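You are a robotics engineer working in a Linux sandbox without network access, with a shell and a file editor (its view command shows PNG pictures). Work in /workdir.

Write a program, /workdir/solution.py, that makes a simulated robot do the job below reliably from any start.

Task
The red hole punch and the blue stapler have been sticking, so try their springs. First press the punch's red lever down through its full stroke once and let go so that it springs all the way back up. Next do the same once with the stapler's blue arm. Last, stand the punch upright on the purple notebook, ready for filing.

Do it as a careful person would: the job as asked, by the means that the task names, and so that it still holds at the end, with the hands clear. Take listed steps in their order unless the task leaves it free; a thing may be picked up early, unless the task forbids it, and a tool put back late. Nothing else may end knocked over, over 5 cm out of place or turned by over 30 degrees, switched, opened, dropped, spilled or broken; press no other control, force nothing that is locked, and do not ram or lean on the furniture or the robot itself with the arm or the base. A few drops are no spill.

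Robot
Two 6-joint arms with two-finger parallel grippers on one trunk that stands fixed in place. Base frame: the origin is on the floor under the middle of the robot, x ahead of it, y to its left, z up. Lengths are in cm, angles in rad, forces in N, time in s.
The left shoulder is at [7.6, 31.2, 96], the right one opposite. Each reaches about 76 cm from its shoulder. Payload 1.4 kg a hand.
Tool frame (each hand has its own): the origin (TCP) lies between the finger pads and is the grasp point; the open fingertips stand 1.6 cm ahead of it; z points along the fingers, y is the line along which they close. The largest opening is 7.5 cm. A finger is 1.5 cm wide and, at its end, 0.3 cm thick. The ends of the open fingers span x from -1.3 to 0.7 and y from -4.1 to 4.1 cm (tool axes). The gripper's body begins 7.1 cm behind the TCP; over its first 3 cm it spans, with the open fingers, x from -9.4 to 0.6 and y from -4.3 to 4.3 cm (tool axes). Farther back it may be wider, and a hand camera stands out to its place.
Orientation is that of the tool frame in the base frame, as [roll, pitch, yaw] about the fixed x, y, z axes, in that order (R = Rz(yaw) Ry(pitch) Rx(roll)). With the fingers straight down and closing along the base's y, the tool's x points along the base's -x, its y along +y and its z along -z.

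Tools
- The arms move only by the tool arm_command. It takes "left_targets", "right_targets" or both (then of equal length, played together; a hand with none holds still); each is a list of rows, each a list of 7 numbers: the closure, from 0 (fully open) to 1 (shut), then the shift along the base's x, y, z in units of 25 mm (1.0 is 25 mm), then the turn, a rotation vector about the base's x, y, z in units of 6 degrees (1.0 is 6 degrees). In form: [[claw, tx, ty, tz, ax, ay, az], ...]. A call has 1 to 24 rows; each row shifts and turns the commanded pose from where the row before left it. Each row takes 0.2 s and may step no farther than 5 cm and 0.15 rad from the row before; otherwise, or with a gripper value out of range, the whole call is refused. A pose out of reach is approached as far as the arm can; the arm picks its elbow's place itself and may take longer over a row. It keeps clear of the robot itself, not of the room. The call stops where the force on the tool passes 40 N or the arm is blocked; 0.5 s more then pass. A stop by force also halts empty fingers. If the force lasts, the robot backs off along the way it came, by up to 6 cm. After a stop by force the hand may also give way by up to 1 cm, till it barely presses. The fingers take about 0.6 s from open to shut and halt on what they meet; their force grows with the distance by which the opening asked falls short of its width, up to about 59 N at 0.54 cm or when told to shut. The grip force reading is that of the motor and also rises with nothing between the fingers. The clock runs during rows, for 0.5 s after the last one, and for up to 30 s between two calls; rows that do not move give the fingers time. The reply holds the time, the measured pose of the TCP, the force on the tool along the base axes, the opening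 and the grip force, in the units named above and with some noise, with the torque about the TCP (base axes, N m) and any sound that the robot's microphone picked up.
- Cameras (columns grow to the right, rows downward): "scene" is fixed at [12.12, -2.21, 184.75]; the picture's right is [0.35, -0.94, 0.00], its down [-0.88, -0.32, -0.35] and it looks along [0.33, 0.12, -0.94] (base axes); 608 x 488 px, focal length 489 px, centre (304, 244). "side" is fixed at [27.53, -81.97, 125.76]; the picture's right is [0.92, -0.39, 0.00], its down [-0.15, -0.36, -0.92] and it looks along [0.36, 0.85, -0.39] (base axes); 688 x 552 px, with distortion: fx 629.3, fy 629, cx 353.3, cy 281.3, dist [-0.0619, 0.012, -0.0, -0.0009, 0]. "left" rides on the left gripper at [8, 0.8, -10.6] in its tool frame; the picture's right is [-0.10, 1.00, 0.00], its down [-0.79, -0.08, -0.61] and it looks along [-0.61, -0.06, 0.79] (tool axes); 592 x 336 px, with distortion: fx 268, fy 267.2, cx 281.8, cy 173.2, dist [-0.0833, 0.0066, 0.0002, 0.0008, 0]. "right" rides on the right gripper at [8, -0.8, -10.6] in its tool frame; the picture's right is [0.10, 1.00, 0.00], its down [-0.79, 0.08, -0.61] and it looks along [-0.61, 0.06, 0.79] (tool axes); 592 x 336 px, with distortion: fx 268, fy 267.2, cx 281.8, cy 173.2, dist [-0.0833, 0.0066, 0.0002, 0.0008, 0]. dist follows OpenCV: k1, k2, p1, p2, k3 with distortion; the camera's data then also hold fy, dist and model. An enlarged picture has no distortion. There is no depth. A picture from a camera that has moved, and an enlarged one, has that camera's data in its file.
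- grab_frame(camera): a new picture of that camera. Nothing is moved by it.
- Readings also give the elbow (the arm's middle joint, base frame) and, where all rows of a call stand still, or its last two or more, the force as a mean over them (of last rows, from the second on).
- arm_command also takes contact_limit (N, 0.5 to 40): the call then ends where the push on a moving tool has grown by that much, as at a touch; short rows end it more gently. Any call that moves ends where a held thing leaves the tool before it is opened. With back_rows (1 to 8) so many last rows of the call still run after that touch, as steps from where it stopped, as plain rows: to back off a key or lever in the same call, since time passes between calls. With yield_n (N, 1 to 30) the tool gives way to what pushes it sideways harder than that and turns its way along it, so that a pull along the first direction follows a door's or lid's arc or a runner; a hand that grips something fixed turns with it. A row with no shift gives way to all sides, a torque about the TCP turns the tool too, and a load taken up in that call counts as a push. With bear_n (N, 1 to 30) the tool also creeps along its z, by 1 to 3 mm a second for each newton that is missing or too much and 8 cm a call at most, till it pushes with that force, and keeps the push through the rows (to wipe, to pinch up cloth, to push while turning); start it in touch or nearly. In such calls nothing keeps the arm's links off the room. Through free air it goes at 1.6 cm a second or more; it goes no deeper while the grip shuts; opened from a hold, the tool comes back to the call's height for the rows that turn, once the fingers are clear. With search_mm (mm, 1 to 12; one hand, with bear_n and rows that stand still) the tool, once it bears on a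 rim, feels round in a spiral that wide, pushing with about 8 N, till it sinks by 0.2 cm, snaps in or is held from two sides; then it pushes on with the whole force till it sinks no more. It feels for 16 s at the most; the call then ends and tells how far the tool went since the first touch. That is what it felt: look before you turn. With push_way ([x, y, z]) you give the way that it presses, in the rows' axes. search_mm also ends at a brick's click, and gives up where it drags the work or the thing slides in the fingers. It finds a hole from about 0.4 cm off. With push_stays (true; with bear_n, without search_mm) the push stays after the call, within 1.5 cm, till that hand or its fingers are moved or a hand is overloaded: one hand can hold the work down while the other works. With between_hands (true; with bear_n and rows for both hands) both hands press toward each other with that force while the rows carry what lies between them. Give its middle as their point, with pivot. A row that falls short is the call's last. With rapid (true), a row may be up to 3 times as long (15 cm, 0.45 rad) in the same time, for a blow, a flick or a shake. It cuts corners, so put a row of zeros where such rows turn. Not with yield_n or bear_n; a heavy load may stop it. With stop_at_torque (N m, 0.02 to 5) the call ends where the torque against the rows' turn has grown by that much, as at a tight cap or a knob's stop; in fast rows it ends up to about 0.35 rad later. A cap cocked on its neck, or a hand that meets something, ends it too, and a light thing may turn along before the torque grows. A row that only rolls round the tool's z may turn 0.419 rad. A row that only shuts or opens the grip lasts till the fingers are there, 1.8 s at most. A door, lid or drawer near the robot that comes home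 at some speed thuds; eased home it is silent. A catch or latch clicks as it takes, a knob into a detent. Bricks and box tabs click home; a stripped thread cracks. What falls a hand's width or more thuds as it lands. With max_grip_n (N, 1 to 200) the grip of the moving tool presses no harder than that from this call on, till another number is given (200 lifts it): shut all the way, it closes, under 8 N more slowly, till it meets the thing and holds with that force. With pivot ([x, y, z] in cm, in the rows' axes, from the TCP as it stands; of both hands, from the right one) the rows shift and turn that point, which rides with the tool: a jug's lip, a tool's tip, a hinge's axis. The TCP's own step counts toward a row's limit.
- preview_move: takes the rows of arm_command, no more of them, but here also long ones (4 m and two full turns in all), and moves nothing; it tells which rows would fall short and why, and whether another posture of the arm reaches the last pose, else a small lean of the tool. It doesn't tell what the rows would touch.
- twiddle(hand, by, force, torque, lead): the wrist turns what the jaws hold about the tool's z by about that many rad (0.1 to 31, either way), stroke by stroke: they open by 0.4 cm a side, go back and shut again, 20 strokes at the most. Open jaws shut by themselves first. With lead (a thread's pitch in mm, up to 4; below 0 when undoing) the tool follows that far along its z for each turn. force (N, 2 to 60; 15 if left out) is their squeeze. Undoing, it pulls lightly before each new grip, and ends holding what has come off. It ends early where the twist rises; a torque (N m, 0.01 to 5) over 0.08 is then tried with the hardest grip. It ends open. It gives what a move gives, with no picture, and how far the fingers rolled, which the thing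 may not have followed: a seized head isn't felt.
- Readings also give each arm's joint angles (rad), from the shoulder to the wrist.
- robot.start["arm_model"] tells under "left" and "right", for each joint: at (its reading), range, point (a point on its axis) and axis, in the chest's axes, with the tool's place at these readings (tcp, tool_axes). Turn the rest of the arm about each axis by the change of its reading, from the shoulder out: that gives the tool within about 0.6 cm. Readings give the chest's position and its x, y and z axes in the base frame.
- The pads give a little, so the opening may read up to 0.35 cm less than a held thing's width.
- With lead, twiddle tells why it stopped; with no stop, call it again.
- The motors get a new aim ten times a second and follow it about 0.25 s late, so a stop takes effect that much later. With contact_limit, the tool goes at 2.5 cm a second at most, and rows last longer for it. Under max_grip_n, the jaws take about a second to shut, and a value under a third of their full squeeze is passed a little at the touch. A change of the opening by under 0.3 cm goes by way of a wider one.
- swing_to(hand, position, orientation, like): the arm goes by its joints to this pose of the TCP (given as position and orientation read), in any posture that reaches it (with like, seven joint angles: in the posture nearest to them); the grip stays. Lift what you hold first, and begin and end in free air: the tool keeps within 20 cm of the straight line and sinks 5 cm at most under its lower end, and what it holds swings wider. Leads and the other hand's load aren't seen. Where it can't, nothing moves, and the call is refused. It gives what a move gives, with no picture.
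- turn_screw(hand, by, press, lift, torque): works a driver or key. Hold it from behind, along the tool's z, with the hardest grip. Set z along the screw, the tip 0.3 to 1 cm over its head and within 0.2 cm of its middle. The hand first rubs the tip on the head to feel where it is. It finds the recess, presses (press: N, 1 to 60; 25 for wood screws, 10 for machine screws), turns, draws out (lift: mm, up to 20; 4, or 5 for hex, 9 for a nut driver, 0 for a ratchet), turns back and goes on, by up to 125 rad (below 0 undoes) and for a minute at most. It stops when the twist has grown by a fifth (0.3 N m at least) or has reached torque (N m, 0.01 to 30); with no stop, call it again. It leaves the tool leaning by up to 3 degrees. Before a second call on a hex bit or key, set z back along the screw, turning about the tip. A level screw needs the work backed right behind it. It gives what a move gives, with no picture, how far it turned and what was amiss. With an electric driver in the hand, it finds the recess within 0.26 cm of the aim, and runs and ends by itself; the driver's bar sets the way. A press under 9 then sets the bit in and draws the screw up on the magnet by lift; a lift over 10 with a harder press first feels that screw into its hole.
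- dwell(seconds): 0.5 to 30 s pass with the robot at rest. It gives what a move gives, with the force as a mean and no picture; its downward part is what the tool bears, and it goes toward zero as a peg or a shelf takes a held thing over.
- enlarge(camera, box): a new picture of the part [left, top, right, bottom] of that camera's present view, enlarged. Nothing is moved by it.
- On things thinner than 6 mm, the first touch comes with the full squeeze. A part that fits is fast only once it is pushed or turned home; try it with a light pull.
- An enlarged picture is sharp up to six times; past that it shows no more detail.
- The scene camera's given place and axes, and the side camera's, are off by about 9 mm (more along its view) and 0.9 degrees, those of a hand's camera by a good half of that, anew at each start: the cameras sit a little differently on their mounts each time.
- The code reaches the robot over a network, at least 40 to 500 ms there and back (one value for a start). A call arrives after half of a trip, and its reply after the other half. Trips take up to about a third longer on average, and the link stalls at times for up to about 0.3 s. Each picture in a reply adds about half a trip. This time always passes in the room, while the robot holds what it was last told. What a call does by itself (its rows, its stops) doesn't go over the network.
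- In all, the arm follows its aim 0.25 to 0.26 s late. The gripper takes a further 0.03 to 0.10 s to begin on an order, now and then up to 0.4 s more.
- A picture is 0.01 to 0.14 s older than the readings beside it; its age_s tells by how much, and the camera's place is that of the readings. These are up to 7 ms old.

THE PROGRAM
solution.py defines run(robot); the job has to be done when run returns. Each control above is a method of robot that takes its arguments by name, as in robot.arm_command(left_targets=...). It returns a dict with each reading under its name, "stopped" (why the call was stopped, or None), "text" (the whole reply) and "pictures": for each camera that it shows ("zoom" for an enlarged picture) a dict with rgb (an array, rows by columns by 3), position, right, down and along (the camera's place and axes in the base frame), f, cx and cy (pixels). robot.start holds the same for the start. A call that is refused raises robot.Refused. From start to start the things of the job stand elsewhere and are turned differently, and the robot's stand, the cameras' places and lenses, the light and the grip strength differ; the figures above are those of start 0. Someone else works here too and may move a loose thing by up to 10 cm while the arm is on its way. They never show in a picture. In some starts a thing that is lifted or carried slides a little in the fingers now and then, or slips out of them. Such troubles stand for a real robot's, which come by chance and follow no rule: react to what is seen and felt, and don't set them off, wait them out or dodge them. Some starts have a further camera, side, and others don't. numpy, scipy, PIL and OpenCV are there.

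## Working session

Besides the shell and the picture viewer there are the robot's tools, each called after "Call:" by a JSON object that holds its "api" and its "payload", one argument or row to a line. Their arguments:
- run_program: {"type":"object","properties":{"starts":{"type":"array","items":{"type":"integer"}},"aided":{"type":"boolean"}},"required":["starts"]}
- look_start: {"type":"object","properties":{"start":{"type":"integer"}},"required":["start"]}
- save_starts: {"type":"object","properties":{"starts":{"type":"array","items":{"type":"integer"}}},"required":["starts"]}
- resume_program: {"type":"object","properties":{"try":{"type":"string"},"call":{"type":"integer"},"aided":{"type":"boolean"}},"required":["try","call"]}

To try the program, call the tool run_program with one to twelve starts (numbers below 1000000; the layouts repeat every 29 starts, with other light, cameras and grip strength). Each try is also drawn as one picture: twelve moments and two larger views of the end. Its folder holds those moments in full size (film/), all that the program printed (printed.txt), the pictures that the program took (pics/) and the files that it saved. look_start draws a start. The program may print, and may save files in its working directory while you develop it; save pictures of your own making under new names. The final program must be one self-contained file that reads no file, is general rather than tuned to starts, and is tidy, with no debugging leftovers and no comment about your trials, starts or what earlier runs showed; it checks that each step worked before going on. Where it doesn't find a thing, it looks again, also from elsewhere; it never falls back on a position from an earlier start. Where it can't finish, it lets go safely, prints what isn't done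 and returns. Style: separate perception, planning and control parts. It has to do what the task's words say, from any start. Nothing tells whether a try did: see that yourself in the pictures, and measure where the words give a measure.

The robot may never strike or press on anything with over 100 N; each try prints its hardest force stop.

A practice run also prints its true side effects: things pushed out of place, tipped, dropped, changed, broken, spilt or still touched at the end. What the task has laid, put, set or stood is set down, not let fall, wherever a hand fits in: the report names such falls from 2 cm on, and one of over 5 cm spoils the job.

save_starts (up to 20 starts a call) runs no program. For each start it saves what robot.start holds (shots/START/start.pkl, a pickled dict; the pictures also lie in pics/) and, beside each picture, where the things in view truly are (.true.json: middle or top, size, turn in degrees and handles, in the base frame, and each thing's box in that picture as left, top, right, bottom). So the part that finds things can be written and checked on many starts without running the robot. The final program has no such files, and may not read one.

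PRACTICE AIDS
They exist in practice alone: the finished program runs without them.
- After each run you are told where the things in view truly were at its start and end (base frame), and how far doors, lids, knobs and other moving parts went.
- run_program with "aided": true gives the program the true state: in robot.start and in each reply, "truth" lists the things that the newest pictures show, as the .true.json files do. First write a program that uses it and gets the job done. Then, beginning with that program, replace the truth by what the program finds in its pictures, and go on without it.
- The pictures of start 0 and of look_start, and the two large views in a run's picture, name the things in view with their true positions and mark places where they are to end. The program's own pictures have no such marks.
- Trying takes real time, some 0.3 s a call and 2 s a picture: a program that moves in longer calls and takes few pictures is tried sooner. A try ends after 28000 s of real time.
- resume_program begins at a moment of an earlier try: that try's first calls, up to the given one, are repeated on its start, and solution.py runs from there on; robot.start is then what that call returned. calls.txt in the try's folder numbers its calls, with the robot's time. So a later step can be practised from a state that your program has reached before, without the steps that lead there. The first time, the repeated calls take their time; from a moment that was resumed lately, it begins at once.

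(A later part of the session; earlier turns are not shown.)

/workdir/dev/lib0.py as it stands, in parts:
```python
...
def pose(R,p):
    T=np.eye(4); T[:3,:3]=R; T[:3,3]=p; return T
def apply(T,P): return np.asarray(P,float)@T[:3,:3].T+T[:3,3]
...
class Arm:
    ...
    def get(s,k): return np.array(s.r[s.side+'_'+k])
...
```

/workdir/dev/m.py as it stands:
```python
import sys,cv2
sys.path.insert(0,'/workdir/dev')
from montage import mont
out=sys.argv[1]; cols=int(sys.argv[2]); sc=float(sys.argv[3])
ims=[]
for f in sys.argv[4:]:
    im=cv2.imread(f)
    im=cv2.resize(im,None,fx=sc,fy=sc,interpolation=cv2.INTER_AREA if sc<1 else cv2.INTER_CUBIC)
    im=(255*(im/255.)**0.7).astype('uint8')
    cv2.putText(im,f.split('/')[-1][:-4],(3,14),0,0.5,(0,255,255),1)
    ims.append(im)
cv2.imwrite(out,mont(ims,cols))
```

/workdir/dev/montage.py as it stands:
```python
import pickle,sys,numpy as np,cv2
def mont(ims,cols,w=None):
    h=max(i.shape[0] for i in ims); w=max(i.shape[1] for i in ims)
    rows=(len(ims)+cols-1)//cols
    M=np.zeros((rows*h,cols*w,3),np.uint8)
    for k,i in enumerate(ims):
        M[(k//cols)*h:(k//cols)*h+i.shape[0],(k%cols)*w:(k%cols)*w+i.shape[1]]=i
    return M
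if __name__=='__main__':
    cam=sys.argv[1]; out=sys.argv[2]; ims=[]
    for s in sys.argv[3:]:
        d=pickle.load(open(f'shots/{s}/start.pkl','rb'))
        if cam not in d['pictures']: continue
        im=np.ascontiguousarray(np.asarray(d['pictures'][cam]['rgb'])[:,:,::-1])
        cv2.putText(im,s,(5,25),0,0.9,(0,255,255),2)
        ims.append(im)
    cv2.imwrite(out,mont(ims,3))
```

```bash
cd /workdir; for d in runs/007_*; do echo $d; cat $d/log.txt; done
```

```text
runs/007_start2
slope 60
down p [56.74 25.77 81.96] F [-4.8  0.6  0.9] w 0.0  -0.0 ([66.7, 22.7, 81.9], 137.0, 0)
push p [58.4  24.69 82.54] F [-3.7  1.4  1.1] w 0.0  -0.0 ([66.7, 22.7, 81.9], 137.0, 0)
push p [58.86 23.88 82.48] F [-7.3  1.3  0.5] w 0.0  -0.0 ([66.7, 22.7, 81.9], 137.0, 0)
push p [58.96 23.76 82.54] F [-10.    2.5   2.3] w 0.0  -0.0 ([66.7, 22.7, 81.9], 137.0, 0)
push p [60.31 22.83 82.54] F [-7.2  1.5  0.6] w 0.0  -0.0 ([68.1, 22.1, 81.9], 140.0, 0)
push p [61.14 22.02 82.56] F [2.3 0.8 3.1] w 0.0  -0.0 ([68.9, 21.6, 81.9], 143.0, 0)
push p [61.92 21.38 82.5 ] F [-11.3   3.9   3.3] w 0.0  -0.0 ([69.7, 21.3, 81.9], 145.0, 0)
push p [62.7  20.49 82.5 ] F [-14.7   3.5   2.3] w 0.0  -0.0 ([70.5, 20.8, 81.9], 149.0, 0)
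push p [63.37 19.79 82.58] F [-10.    3.9   2.5] w 0.0  -0.0 ([71.1, 20.4, 81.9], 152.0, 0)
push p [63.79 19.31 82.57] F [-13.    4.2   2.8] w 0.0  -0.0 ([71.5, 20.2, 81.9], 154.0, 0)
up p [62.62 19.73 93.84] F [-0.5 -0.6  1.5] w 0.0  -0.0 ([71.5, 20.2, 81.9], 154.0, 0)
slope 35
down p [71.49 11.58 83.76] F [-1.6  1.3  5. ] w 0.0  -0.0 ([71.5, 20.2, 81.9], 154.0, 0)
push p [71.37 12.7  81.72] F [-5.2  1.8  3.3] w 0.0  -0.0 ([71.5, 20.2, 81.9], 154.0, 0)
push p [71.39 13.42 81.52] F [-3.9  0.1  2.7] w 0.0  -0.0 ([71.5, 20.2, 81.9], 154.0, 0)
push p [71.33 14.07 81.06] F [-0.2 -1.5  3.8] w 0.0  -0.0 ([71.5, 20.2, 81.9], 154.0, 0)
push p [71.91 14.8  81.09] F [-10.8   0.    3.3] w 0.0  -0.0 ([72.0, 20.7, 81.9], 153.0, 0)
push p [72.98 17.35 81.24] F [-10.4   0.8   3.5] w 0.0  -0.0 ([72.9, 23.4, 81.9], 155.0, 0)
push p [73.25 17.51 81.39] F [-9.9 -1.2  2. ] w 0.0  -0.0 ([73.0, 23.5, 81.9], 155.0, 0)
push p [73.83 18.64 81.51] F [-11.5  -0.9   1.4] w 0.0  -0.0 ([73.5, 24.7, 81.9], 156.0, 0)
push p [74.27 19.07 81.78] F [-1.5 -2.1  0.1] w 0.0  -0.0 ([73.8, 25.1, 81.9], 156.0, 0)
push p [74.77 20.01 82.06] F [-19.4   0.3   1.7] w 0.0  -0.0 ([74.2, 25.9, 81.9], 157.0, 0)
up p [74.54 19.99 93.64] F [-3.4  0.6  1.1] w 0.0  -0.0 ([74.2, 25.9, 81.9], 157.0, 0)
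runs/007_start4
slope 75
down p [46.35 27.6  82.17] F [ 2.4 -0.9 -0.3] w 0.0  -0.0 ([56.1, 25.2, 81.9], 10.0, 0)
push p [48.18 27.68 82.9 ] F [-4.  -0.4 -0.1] w 0.0  -0.0 ([56.1, 25.2, 81.9], 10.0, 0)
push p [48.39 27.8  82.88] F [-7.5 -1.   2.2] w 0.0  -0.0 ([56.1, 25.2, 81.9], 10.0, 0)
push p [48.39 27.89 83.  ] F [-9.7 -0.6  3.9] w 0.0  -0.0 ([56.1, 25.2, 81.9], 10.0, 0)
push p [51.79 28.61 82.78] F [-9.4 -0.2  2.8] w 0.0  -0.0 ([59.1, 25.3, 81.9], 4.0, 0)
push p [52.05 28.64 82.85] F [-10.5   0.2   5.3] w 0.0  -0.0 ([59.2, 25.3, 81.9], 3.0, 0)
push p [52.08 28.63 82.92] F [-13.7  -0.4   6.5] w 0.0  -0.0 ([59.3, 25.3, 81.9], 3.0, 0)
push p [54.65 28.88 82.77] F [-9.9 -0.4  5.9] w 0.0  -0.0 ([61.5, 25.1, 81.9], -1.0, 0)
push p [54.65 28.91 82.83] F [-16.8   0.1   7.3] w 0.0  -0.0 ([61.5, 25.1, 81.9], -1.0, 0)
push p [55.77 29.07 82.85] F [-18.3  -0.2   6.4] w 0.0  -0.0 ([62.5, 25.1, 81.9], -3.0, 0)
up p [56.06 29.05 92.22] F [-1.8  0.3 -2.5] w 0.0  -0.0 ([62.5, 25.1, 81.9], -3.0, 0)
slope 55
down p [66.14 32.65 82.08] F [ 5.9 -0.5  1.1] w 0.0  -0.0 ([62.5, 25.1, 81.9], -3.0, 0)
push p [65.86 31.55 81.57] F [1.3 0.1 0.9] w 0.0  -0.0 ([62.5, 25.1, 81.9], -3.0, 0)
push p [65.89 30.4  81.64] F [ 8.9  1.4 -1. ] w 0.0  -0.0 ([62.5, 25.1, 81.9], -3.0, 0)
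push p [65.97 29.89 82.14] F [10.3  2.8 -1. ] w 0.0  -0.0 ([62.5, 24.9, 81.9], -4.0, 0)
push p [66.05 28.45 82.58] F [12.4  2.9 -1.6] w 0.0  -0.0 ([62.5, 23.8, 81.9], -7.0, 0)
push p [66.06 28.26 82.57] F [2.5 3.6 0.3] w 0.0  -0.0 ([62.5, 23.7, 81.9], -7.0, 0)
push p [66.04 24.68 83.13] F [-6.   2.7 -0.1] w 0.0  -0.0 ([61.9, 20.7, 81.9], -15.0, 0)
push p [66.12 24.72 83.01] F [8.3 1.1 3. ] w 0.0  -0.0 ([61.9, 20.7, 81.9], -15.0, 0)
push p [66.11 24.69 82.94] F [-9.6  3.9  0.9] w 0.0  -0.0 ([61.9, 20.7, 81.9], -15.0, 0)
push p [66.07 24.47 82.99] F [-13.1   6.3   3. ] w 0.0  -0.0 ([61.9, 20.6, 81.9], -15.0, 0)
up p [64.72 23.92 93.54] F [-0.9  0.1  1. ] w 0.0  -0.0 ([61.7, 20.4, 81.9], -14.0, 0)
```

```bash
cd /workdir; cat > dev/tips.py <<'E'
import sys; sys.path.insert(0,'dev')
from lib0 import *
from montage import mont
import json
ims=[]
for i in range(15):
    s=pickle.load(open(f'shots/{i}/start.pkl','rb'))
    for sd in('left','right'):
        p=s['pictures'][sd]; T=pose(Rot.from_euler('xyz',s[sd+'_orientation']).as_matrix(),s[sd+'_position'])
        C=np.linalg.inv(T)@pose(np.c_[p['right'],p['down'],p['along']],p['position'])
        if i<5: print(i,sd,C[:3,3],C[:3,2],p['f'],p['cx'],p['cy'],p['rgb'].shape,p.get('dist'))
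        K=np.array([[p['f'],0,p['cx']],[0,p.get('fy',p['f']),p['cy']],[0,0,1]])
        P=apply(np.linalg.inv(C),[[x,y,1.6] for y in(-3.75,3.75) for x in(-.7,.7)])
        uv=cv2.projectPoints(P,np.zeros(3),np.zeros(3),K,p.get('dist'))[0][:,0]
        im=np.ascontiguousarray((255*(p['rgb'][:,:,::-1]/255)**.6).astype(np.uint8))
        for u in uv: cv2.circle(im,tuple(np.round(u).astype(int)),2,(0,0,255),-1)
        c=uv.mean(0).astype(int)
        if i<12: ims.append(im[c[1]-45:c[1]+75,c[0]-130:c[0]+130])
cv2.imwrite('dev/m1.png',mont(ims,6))
for i in range(15):
    s=pickle.load(open(f'shots/{i}/start.pkl','rb')); t={a['name']:a for a in json.load(open(f'shots/{i}/pics/000_scene.true.json'))['things']}
    im=cv2.GaussianBlur(s['pictures']['scene']['rgb'].astype(np.float32)/255,(0,0),.8); hsv=cv2.cvtColor(im,cv2.COLOR_RGB2HSV); o=[]
    for n in('hole punch lever','stapler arm','notebook'):
        b=t[n]['box']; h=hsv[b[1]:b[3],b[0]:b[2]].reshape(-1,3); h=h[h[:,1]>.35]; h[:,0]=(h[:,0]+60)%360-60; o.append(np.median(h,0))
    print(i,*o,np.median(im.reshape(-1,3),0))
E
python3 dev/tips.py
```

```text
0 left [  7.88   0.8  -10.62] [-0.61 -0.06  0.79] 268.0 281.8 173.2 (336, 592, 3) [-0.08  0.01  0.    0.    0.  ]
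0 right [  7.96  -0.79 -10.57] [-0.61  0.06  0.79] 268.0 281.8 173.2 (336, 592, 3) [-0.08  0.01  0.    0.    0.  ]
1 left [  7.91   0.76 -10.65] [-0.61 -0.06  0.79] 268.0 281.8 173.2 (336, 592, 3) [-0.08  0.01  0.    0.    0.  ]
1 right [  8.    -0.79 -10.58] [-0.61  0.06  0.79] 268.0 281.8 173.2 (336, 592, 3) [-0.08  0.01  0.    0.    0.  ]
2 left [  7.93   0.75 -10.67] [-0.61 -0.06  0.79] 268.0 281.8 173.2 (336, 592, 3) [-0.08  0.01  0.    0.    0.  ]
2 right [  7.93  -0.73 -10.59] [-0.61  0.06  0.79] 268.0 281.8 173.2 (336, 592, 3) [-0.08  0.01  0.    0.    0.  ]
3 left [  7.9    0.81 -10.63] [-0.61 -0.06  0.79] 268.0 281.8 173.2 (336, 592, 3) [-0.08  0.01  0.    0.    0.  ]
3 right [  7.94  -0.82 -10.58] [-0.61  0.06  0.79] 268.0 281.8 173.2 (336, 592, 3) [-0.08  0.01  0.    0.    0.  ]
4 left [  7.92   0.82 -10.68] [-0.61 -0.06  0.79] 268.0 281.8 173.2 (336, 592, 3) [-0.08  0.01  0.    0.    0.  ]
4 right [  7.98  -0.81 -10.55] [-0.61  0.06  0.79] 268.0 281.8 173.2 (336, 592, 3) [-0.08  0.01  0.    0.    0.  ]
0 [2.07 0.57 0.31] [221.46   0.53   0.29] [265.56   0.43   0.24] [0.34 0.35 0.34]
1 [3.97 0.62 0.36] [220.63   0.53   0.27] [268.55   0.43   0.23] [0.34 0.34 0.32]
2 [1.81 0.6  0.29] [221.65   0.54   0.25] [265.26   0.44   0.21] [0.31 0.31 0.31]
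3 [2.84 0.58 0.37] [221.46   0.5    0.36] [270.67   0.41   0.31] [0.37 0.37 0.36]
4 [4.06 0.63 0.39] [222.97   0.47   0.28] [279.28   0.39   0.24] [0.4  0.37 0.35]
5 [1.92 0.54 0.36] [220.04   0.54   0.34] [261.76   0.43   0.29] [0.39 0.41 0.4 ]
6 [0.64 0.5  0.36] [220.57   0.56   0.36] [257.82   0.42   0.31] [0.39 0.42 0.41]
7 [0.19 0.54 0.3 ] [221.81   0.55   0.28] [261.49   0.45   0.24] [0.32 0.33 0.33]
8 [0.14 0.53 0.37] [221.9    0.55   0.32] [263.51   0.47   0.26] [0.32 0.33 0.34]
9 [-1.91  0.51  0.47] [222.03   0.57   0.47] [256.4    0.47   0.39] [0.4  0.43 0.46]
10 [2.84 0.59 0.37] [221.5    0.53   0.29] [266.63   0.42   0.24] [0.35 0.36 0.35]
11 [1.22 0.53 0.34] [220.77   0.55   0.32] [261.45   0.44   0.27] [0.34 0.36 0.36]
12 [-0.87  0.56  0.32] [223.58   0.54   0.32] [263.13   0.46   0.27] [0.3  0.29 0.29]
13 [-0.65  0.52  0.31] [221.99   0.57   0.29] [261.15   0.45   0.24] [0.3  0.3  0.31]
14 [3.49 0.62 0.34] [223.     0.49   0.27] [274.5    0.41   0.23] [0.36 0.35 0.33]
```

View /workdir/dev/m1.png

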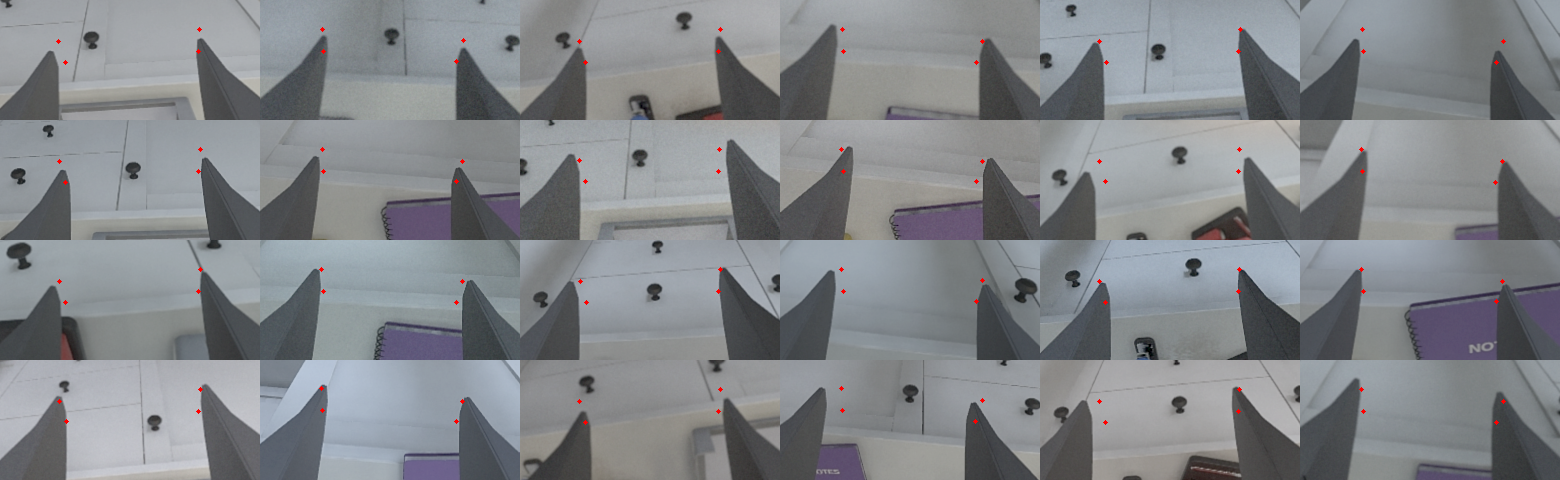

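```bash
cd /workdir; ls dev runs; mkdir -p src
cat > dev/tips2.py <<'E'
import sys; sys.path.insert(0,'dev')
from lib0 import *
from scipy.optimize import least_squares
D=[]
for i in range(15):
    s=pickle.load(open(f'shots/{i}/start.pkl','rb'))
    for sd in('left','right'):
        p=s['pictures'][sd]; T=pose(Rot.from_euler('xyz',s[sd+'_orientation']).as_matrix(),s[sd+'_position'])
        C=np.linalg.inv(T)@pose(np.c_[p['right'],p['down'],p['along']],p['position'])
        K=np.array([[p['f'],0,p['cx']],[0,p.get('fy',p['f']),p['cy']],[0,0,1]])
        P=apply(np.linalg.inv(C),[[0,y,1.6] for y in(-3.85,3.85)])
        uv=cv2.projectPoints(P,np.zeros(3),np.zeros(3),K,p.get('dist'))[0][:,0]
        g=cv2.GaussianBlur(p['rgb'].astype(np.float32).mean(2),(0,0),.8); o=[]
        for u in uv.astype(int):
            w=g[u[1]-25:u[1]+45,u[0]-25:u[0]+25]; th=(np.percentile(w,8)+np.percentile(w,70))/2
            n,l,st,_=cv2.connectedComponentsWithStats((w<th).astype(np.uint8)); k=1+np.argmax(st[1:,4])
            ys,xs=np.nonzero(l==k); y=ys.min(); o.append([xs[ys<=y+2].mean()+u[0]-25+.5,y+u[1]-25])
        o=np.array(o); n=cv2.undistortPoints(o[:,None],K,p['dist'])[:,0]
        f=lambda d:((lambda Q:Q[:,:2]/Q[:,2:])(apply(np.linalg.inv(C),np.array([[0,y,1.6] for y in(-3.85,3.85)])+d))-n).ravel()*268
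        r=least_squares(f,np.zeros(3)); D.append(r.x); 
        if i<6: print(i,sd,(o-uv).ravel(),r.x,np.abs(r.fun).max().round(1))
D=np.array(D); print(np.median(D,0),D.std(0),np.median(D[::2],0),np.median(D[1::2],0))
E
python3 dev/tips2.py
```

```text
dev:
exp1.py
exp2.py
exp3.py
exp4.py
feas.py
fitgeo.py
lib0.py
m.py
m1.png
m2.png
montage.py
tips.py

runs:
002_start1
002_start9
003_start0
003_start13
003_start14
003_start3
003_start6
003_start8
004_start13
005_start13
006_start1
006_start2
007_start2
007_start4
0 left [-9.64 -0.82  0.02 -2.15] [ 0.61 -0.2  -0.77] 0.2
0 right [ 3.2  -3.85  2.43 -3.02] [0.13 0.14 0.17] 0.4
1 left [-2.15 -4.66 -1.75 -3.25] [ 0.2  -0.09  0.1 ] 0.8
1 right [ -8.31 -15.5    6.9  -13.96] [ 1.37 -0.16 -0.77] 0.1
2 left [ -5.33  -8.86   2.23 -11.35] [ 0.85 -0.01 -0.34] 0.8
2 right [-4.82 -1.14 -2.94 -0.78] [ 0.12 -0.22 -0.12] 0.1
3 left [ 2.25 -1.8   4.64 -2.37] [ 0.2   0.21 -0.13] 0.2
3 right [-4.72 -3.69 -2.27 -3.36] [ 0.27 -0.22 -0.09] 0.0
4 left [ -9.25 -17.04  10.58 -19.72] [ 1.7   0.19 -1.01] 0.2
4 right [  8.79 -12.85   9.96 -13.56] [0.7  0.45 0.31] 0.7
5 left [-13.91   0.5    8.08  -2.92] [ 1.16 -0.05 -1.67] 0.8
5 right [ 4.03 -9.45  5.31 -9.89] [0.52 0.21 0.2 ] 0.5
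[ 0.84 -0.01 -0.13] [0.45 0.28 0.54] [ 0.93 -0.05 -0.25] [ 0.78  0.01 -0.09]
```

```bash
cd /workdir; cat > dev/fitgeo2.py <<'E'
import numpy as np,cv2,pickle,glob,json,sys
from scipy.optimize import least_squares
from scipy import ndimage as ndi
sys.path.insert(0,'dev')
from montage import mont
which=sys.argv[1]; NAME={'p':'hole punch','s':'stapler arm'}[which]
V=[]
for d in sorted(glob.glob('runs/003_start*')):
    T,out=pickle.load(open(d+'/zooms.pkl','rb'))
    for cam,name,p in out:
        if name==NAME: V.append((d[-2:]+cam,T,p))
for s in (1,9):
    T={t['name']:t for t in json.load(open(f'shots/{s}/pics/000_scene.true.json'))['things']}
    for k in ((1,3) if which=='p' else (2,4)):
        p=json.load(open(f'runs/002_start{s}/pics/00{k}_zoom.json')); p={a:np.array(b) for a,b in p.items()}
        p['rgb']=cv2.imread(f'runs/002_start{s}/pics/00{k}_zoom.png')[:,:,::-1]
        V.append((f'{s}{"scene" if k<3 else "side"}',T,p))
V=[v for v in V if v[0] not in('13side',)]
def mask(rgb):
    f=cv2.GaussianBlur(rgb.astype(np.float32),(0,0),1.0); f*=f.mean()/np.median(f.reshape(-1,3),0)
    r,g,b=f[...,0],f[...,1],f[...,2]
    c=(r-np.maximum(g,b)) if which=='p' else (b-np.maximum(r,g))*(g>r)
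    m=(c>.38*np.median(c[c>15]))
    m=cv2.morphologyEx(m.astype(np.uint8),cv2.MORPH_OPEN,np.ones((7,7),np.uint8))
    n,l,st,_=cv2.connectedComponentsWithStats(m)
    return (l==1+np.argmax(st[1:,4]))
def base(hx,hy,hb,r):
    return np.array([[sx*(hx-r+r*np.cos(a)-i),sy*(hy-r+r*np.sin(a)-i),z] for sx in(-1,1) for sy in(-1,1) for a in np.linspace(0,np.pi/2,4) for z,i in((0,.0),(hb-.2,0),(hb,.2))])
if which=='p':
    names='bw,by0,by1,lw,yr,zr,yf,zf,sag,th,crown,hb,wf,thf,bow,r'.split(','); q0=np.array([5.2,0,4.4,5.3,3,4.1,-4.7,7.2,.6,.5,.3,1.8,4.8,.3,.1,.9])
    def model(q):
        bw,by0,by1,lw,yr,zr,yf,zf,sag,th,crown,hb,wf,thf,bow,r=q
        blk=np.array([[sx*(bw-dx),y+sy*-dy,z] for sx in(-1,1) for y,sy in((by0,-1),(by1,1)) for dx,dy,z in((0,.3,hb),(.3,0,hb),(0,.3,3.5),(.3,0,3.5),(.3,.3,3.8))])
        d=np.array([yf-yr,zf-zr]); L=np.hypot(*d); n=np.array([d[1],-d[0]])/L; secs=[]
        for ti in [0,.25,.5,.72,.91,1]:
            c=np.array([yr,zr])+ti*d+n*sag*4*ti*(1-ti); w=wf if ti==1 else lw; t=thf if ti==1 else th
            secs.append([[u*w,*(c+n*o+(ti==1)*bow*(1-u*u)*d/L)] for u,o in [(-1,-t),(-1,0),(-.6,crown*.64),(0,crown),(.6,crown*.64),(1,0),(1,-t)]])
        secs=np.array(secs); model.secs=secs
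        return [blk]+[np.vstack([secs[i],secs[i+1]]) for i in range(5)],base(5.75,5.25,hb,r)
else:
    X=np.array([-6.5,-6,-4.5,-1,3,6.3,6.8])
    q0=np.r_[-6.6,6.8,[.9,1.4,1.7,1.7,1.6,1.5,1.1],[5.3,5.6,5.7,5.3,4.5,3.5,3.2],4.3,2.3,.8,1.2,.5]; names=['x0','x1']+[f'w{i}' for i in range(7)]+[f't{i}' for i in range(7)]+['b0','b1','hb','r','sh']
    def model(q):
        x=X.copy(); x[:2]+=q[0]-X[0]; x[-2:]+=q[1]-X[-1]; P=[]
        for xi,w,t in zip(x,q[2:9],q[9:16]):
            b=np.interp(xi,[-6.5,6.8],q[16:18])
            for s in(-1,1): P+=[[xi+.14*(b-t)*-1*0,s*w,b],[xi,s*w,t-q[20]*1.3],[xi,s*w*.8,t-q[20]*.45],[xi,s*w*.35,t]]
        return [np.array(P)],base(7.5,1.9,q[18],q[19])
def proj(P,T,p,e):
    if which=='p': t=T['hole punch']; a=np.radians(t['yaw'])+e[2]; o=[*t['centre'][:2],80]
    else: a=e[2]; pv=T['stapler arm']['pivot']; o=[pv[0]-5.9,pv[1],80]
    c,s=np.cos(a),np.sin(a)
    W=np.c_[c*P[:,0]-s*P[:,1],s*P[:,0]+c*P[:,1],P[:,2]]+o
    D=W-p['position']; z=D@p['along']+e[3]
    return np.c_[p['cx']+p['f']*(D@p['right']+e[0])/z,p['cy']+p['f']*(D@p['down']+e[1])/z]
def sd(pts,poly):
    h=cv2.convexHull(poly.astype(np.float32),returnPoints=False)[:,0]; H=poly[h]
    e=np.roll(H,-1,0)-H; n=np.c_[e[:,1],-e[:,0]]; n/=np.linalg.norm(n,axis=1)[:,None]+1e-9
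    if ((H.mean(0)-H[0])@n[0])>0: n=-n
    return (pts@n.T-(H*n).sum(1)).max(1)
C=[];B=[]
for nm,T,p in V:
    m=mask(p['rgb']); c=max(cv2.findContours(m.astype(np.uint8),cv2.RETR_EXTERNAL,cv2.CHAIN_APPROX_NONE)[0],key=len)[:,0].astype(float)
    C.append(c[::8]+.5)
    g=cv2.GaussianBlur(p['rgb'].astype(np.float32),(0,0),1.2).max(2)
    dk=(g<0.5*np.percentile(g,70))|m
    dk=cv2.morphologyEx(dk.astype(np.uint8),cv2.MORPH_OPEN,np.ones((5,5),np.uint8)); dk=dk*(ndi.distance_transform_edt(~m)<150)
    c=np.vstack(cv2.findContours(dk.astype(np.uint8),cv2.RETR_EXTERNAL,cv2.CHAIN_APPROX_NONE)[0])[:,0]
    dd=ndi.distance_transform_edt(~m)[c[:,1],c[:,0]]
    B.append(c[(dd>8)&(dd<140)][::8]+.5)
n=len(q0)
def res(x,wb=1):
    M,Bs=model(x[:n]); R=[(x[:n]-q0)*1.0]
    for i,(nm,T,p) in enumerate(V):
        e=x[n+4*i:n+4+4*i]
        R.append(np.min([sd(C[i],proj(P,T,p,e)) for P in M],0)-.5)
        R.append(wb*(sd(B[i],proj(Bs,T,p,e))))
        R.append(e*[.3,.3,100,1]); R.append(np.tile(e[3],25))
    return np.concatenate(R)
x=np.r_[q0,np.zeros(4*len(V))]
for i,(nm,T,p) in enumerate(V):
    P=proj(np.vstack(model(q0)[0]),T,p,np.zeros(4)); d=(C[i].max(0)+C[i].min(0)-P.max(0)-P.min(0))/2
    x[n+4*i:n+2+4*i]=d/p['f']*np.linalg.norm(p['position']-T[NAME]['centre'])
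for fs in (5,1.5):
    x=least_squares(res,x,loss='cauchy',f_scale=fs,max_nfev=25,x_scale=np.r_[np.ones(n),np.tile([1,1,.05,3],len(V))]).x
print(dict(zip(names,x[:n].round(2).tolist())))
print(np.median(np.abs(res(x))),x[n:].reshape(-1,4).mean(0).round(3))
M,Bs=model(x[:n])
if which=='p': print(model.secs[:,[6,5,3]].round(2).tolist())
ims=[]
for i,(nm,T,p) in enumerate(V):
    e=x[n+4*i:n+4+4*i]
    im=np.ascontiguousarray((255*(p['rgb'][:,:,::-1]/255.)**.7).astype(np.uint8))
    for P in M+[Bs]: cv2.polylines(im,[cv2.convexHull(proj(P,T,p,e).astype(np.int32))],True,(0,255,0),1)
    ims.append(cv2.resize(im,None,fx=.55,fy=.55,interpolation=cv2.INTER_AREA))
cv2.imwrite(f'dev/m{which}.png',mont([ims[k] for k in (0,1,4,6,8,10,11,12)],4))
E
python3 dev/fitgeo2.py p & python3 dev/fitgeo2.py s; wait
```

```text
{'x0': -6.87, 'x1': 7.19, 'w0': 0.65, 'w1': 1.52, 'w2': 1.72, 'w3': 1.78, 'w4': 1.76, 'w5': 1.65, 'w6': 0.96, 't0': 4.98, 't1': 5.31, 't2': 5.4, 't3': 5.29, 't4': 4.62, 't5': 3.65, 't6': 2.9, 'b0': 4.06, 'b1': 3.28, 'hb': -0.26, 'r': 1.2, 'sh': 0.59}
0.9127975597968714 [ 0.216 -0.49  -0.006  0.136]
{'bw': 5.16, 'by0': 0.01, 'by1': 4.38, 'lw': 5.4, 'yr': 2.89, 'zr': 4.02, 'yf': -4.71, 'zf': 7.08, 'sag': 0.6, 'th': 0.36, 'crown': 0.09, 'hb': 1.66, 'wf': 5.06, 'thf': 0.53, 'bow': 0.21, 'r': 0.89}
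1.798743316848288 [ 0.138 -0.091 -0.007  1.613]
[[[5.4, 2.75, 3.69], [5.4, 2.89, 4.02], [0.0, 2.92, 4.1]], [[5.4, 1.02, 4.87], [5.4, 1.15, 5.2], [0.0, 1.19, 5.28]], [[5.4, -0.82, 5.77], [5.4, -0.69, 6.1], [0.0, -0.65, 6.19]], [[5.4, -2.53, 6.34], [5.4, -2.4, 6.67], [0.0, -2.37, 6.75]], [[5.4, -4.08, 6.66], [5.4, -3.95, 6.99], [0.0, -3.92, 7.07]], [[5.06, -4.91, 6.59], [5.06, -4.71, 7.08], [0.0, -4.87, 7.24]]]
```

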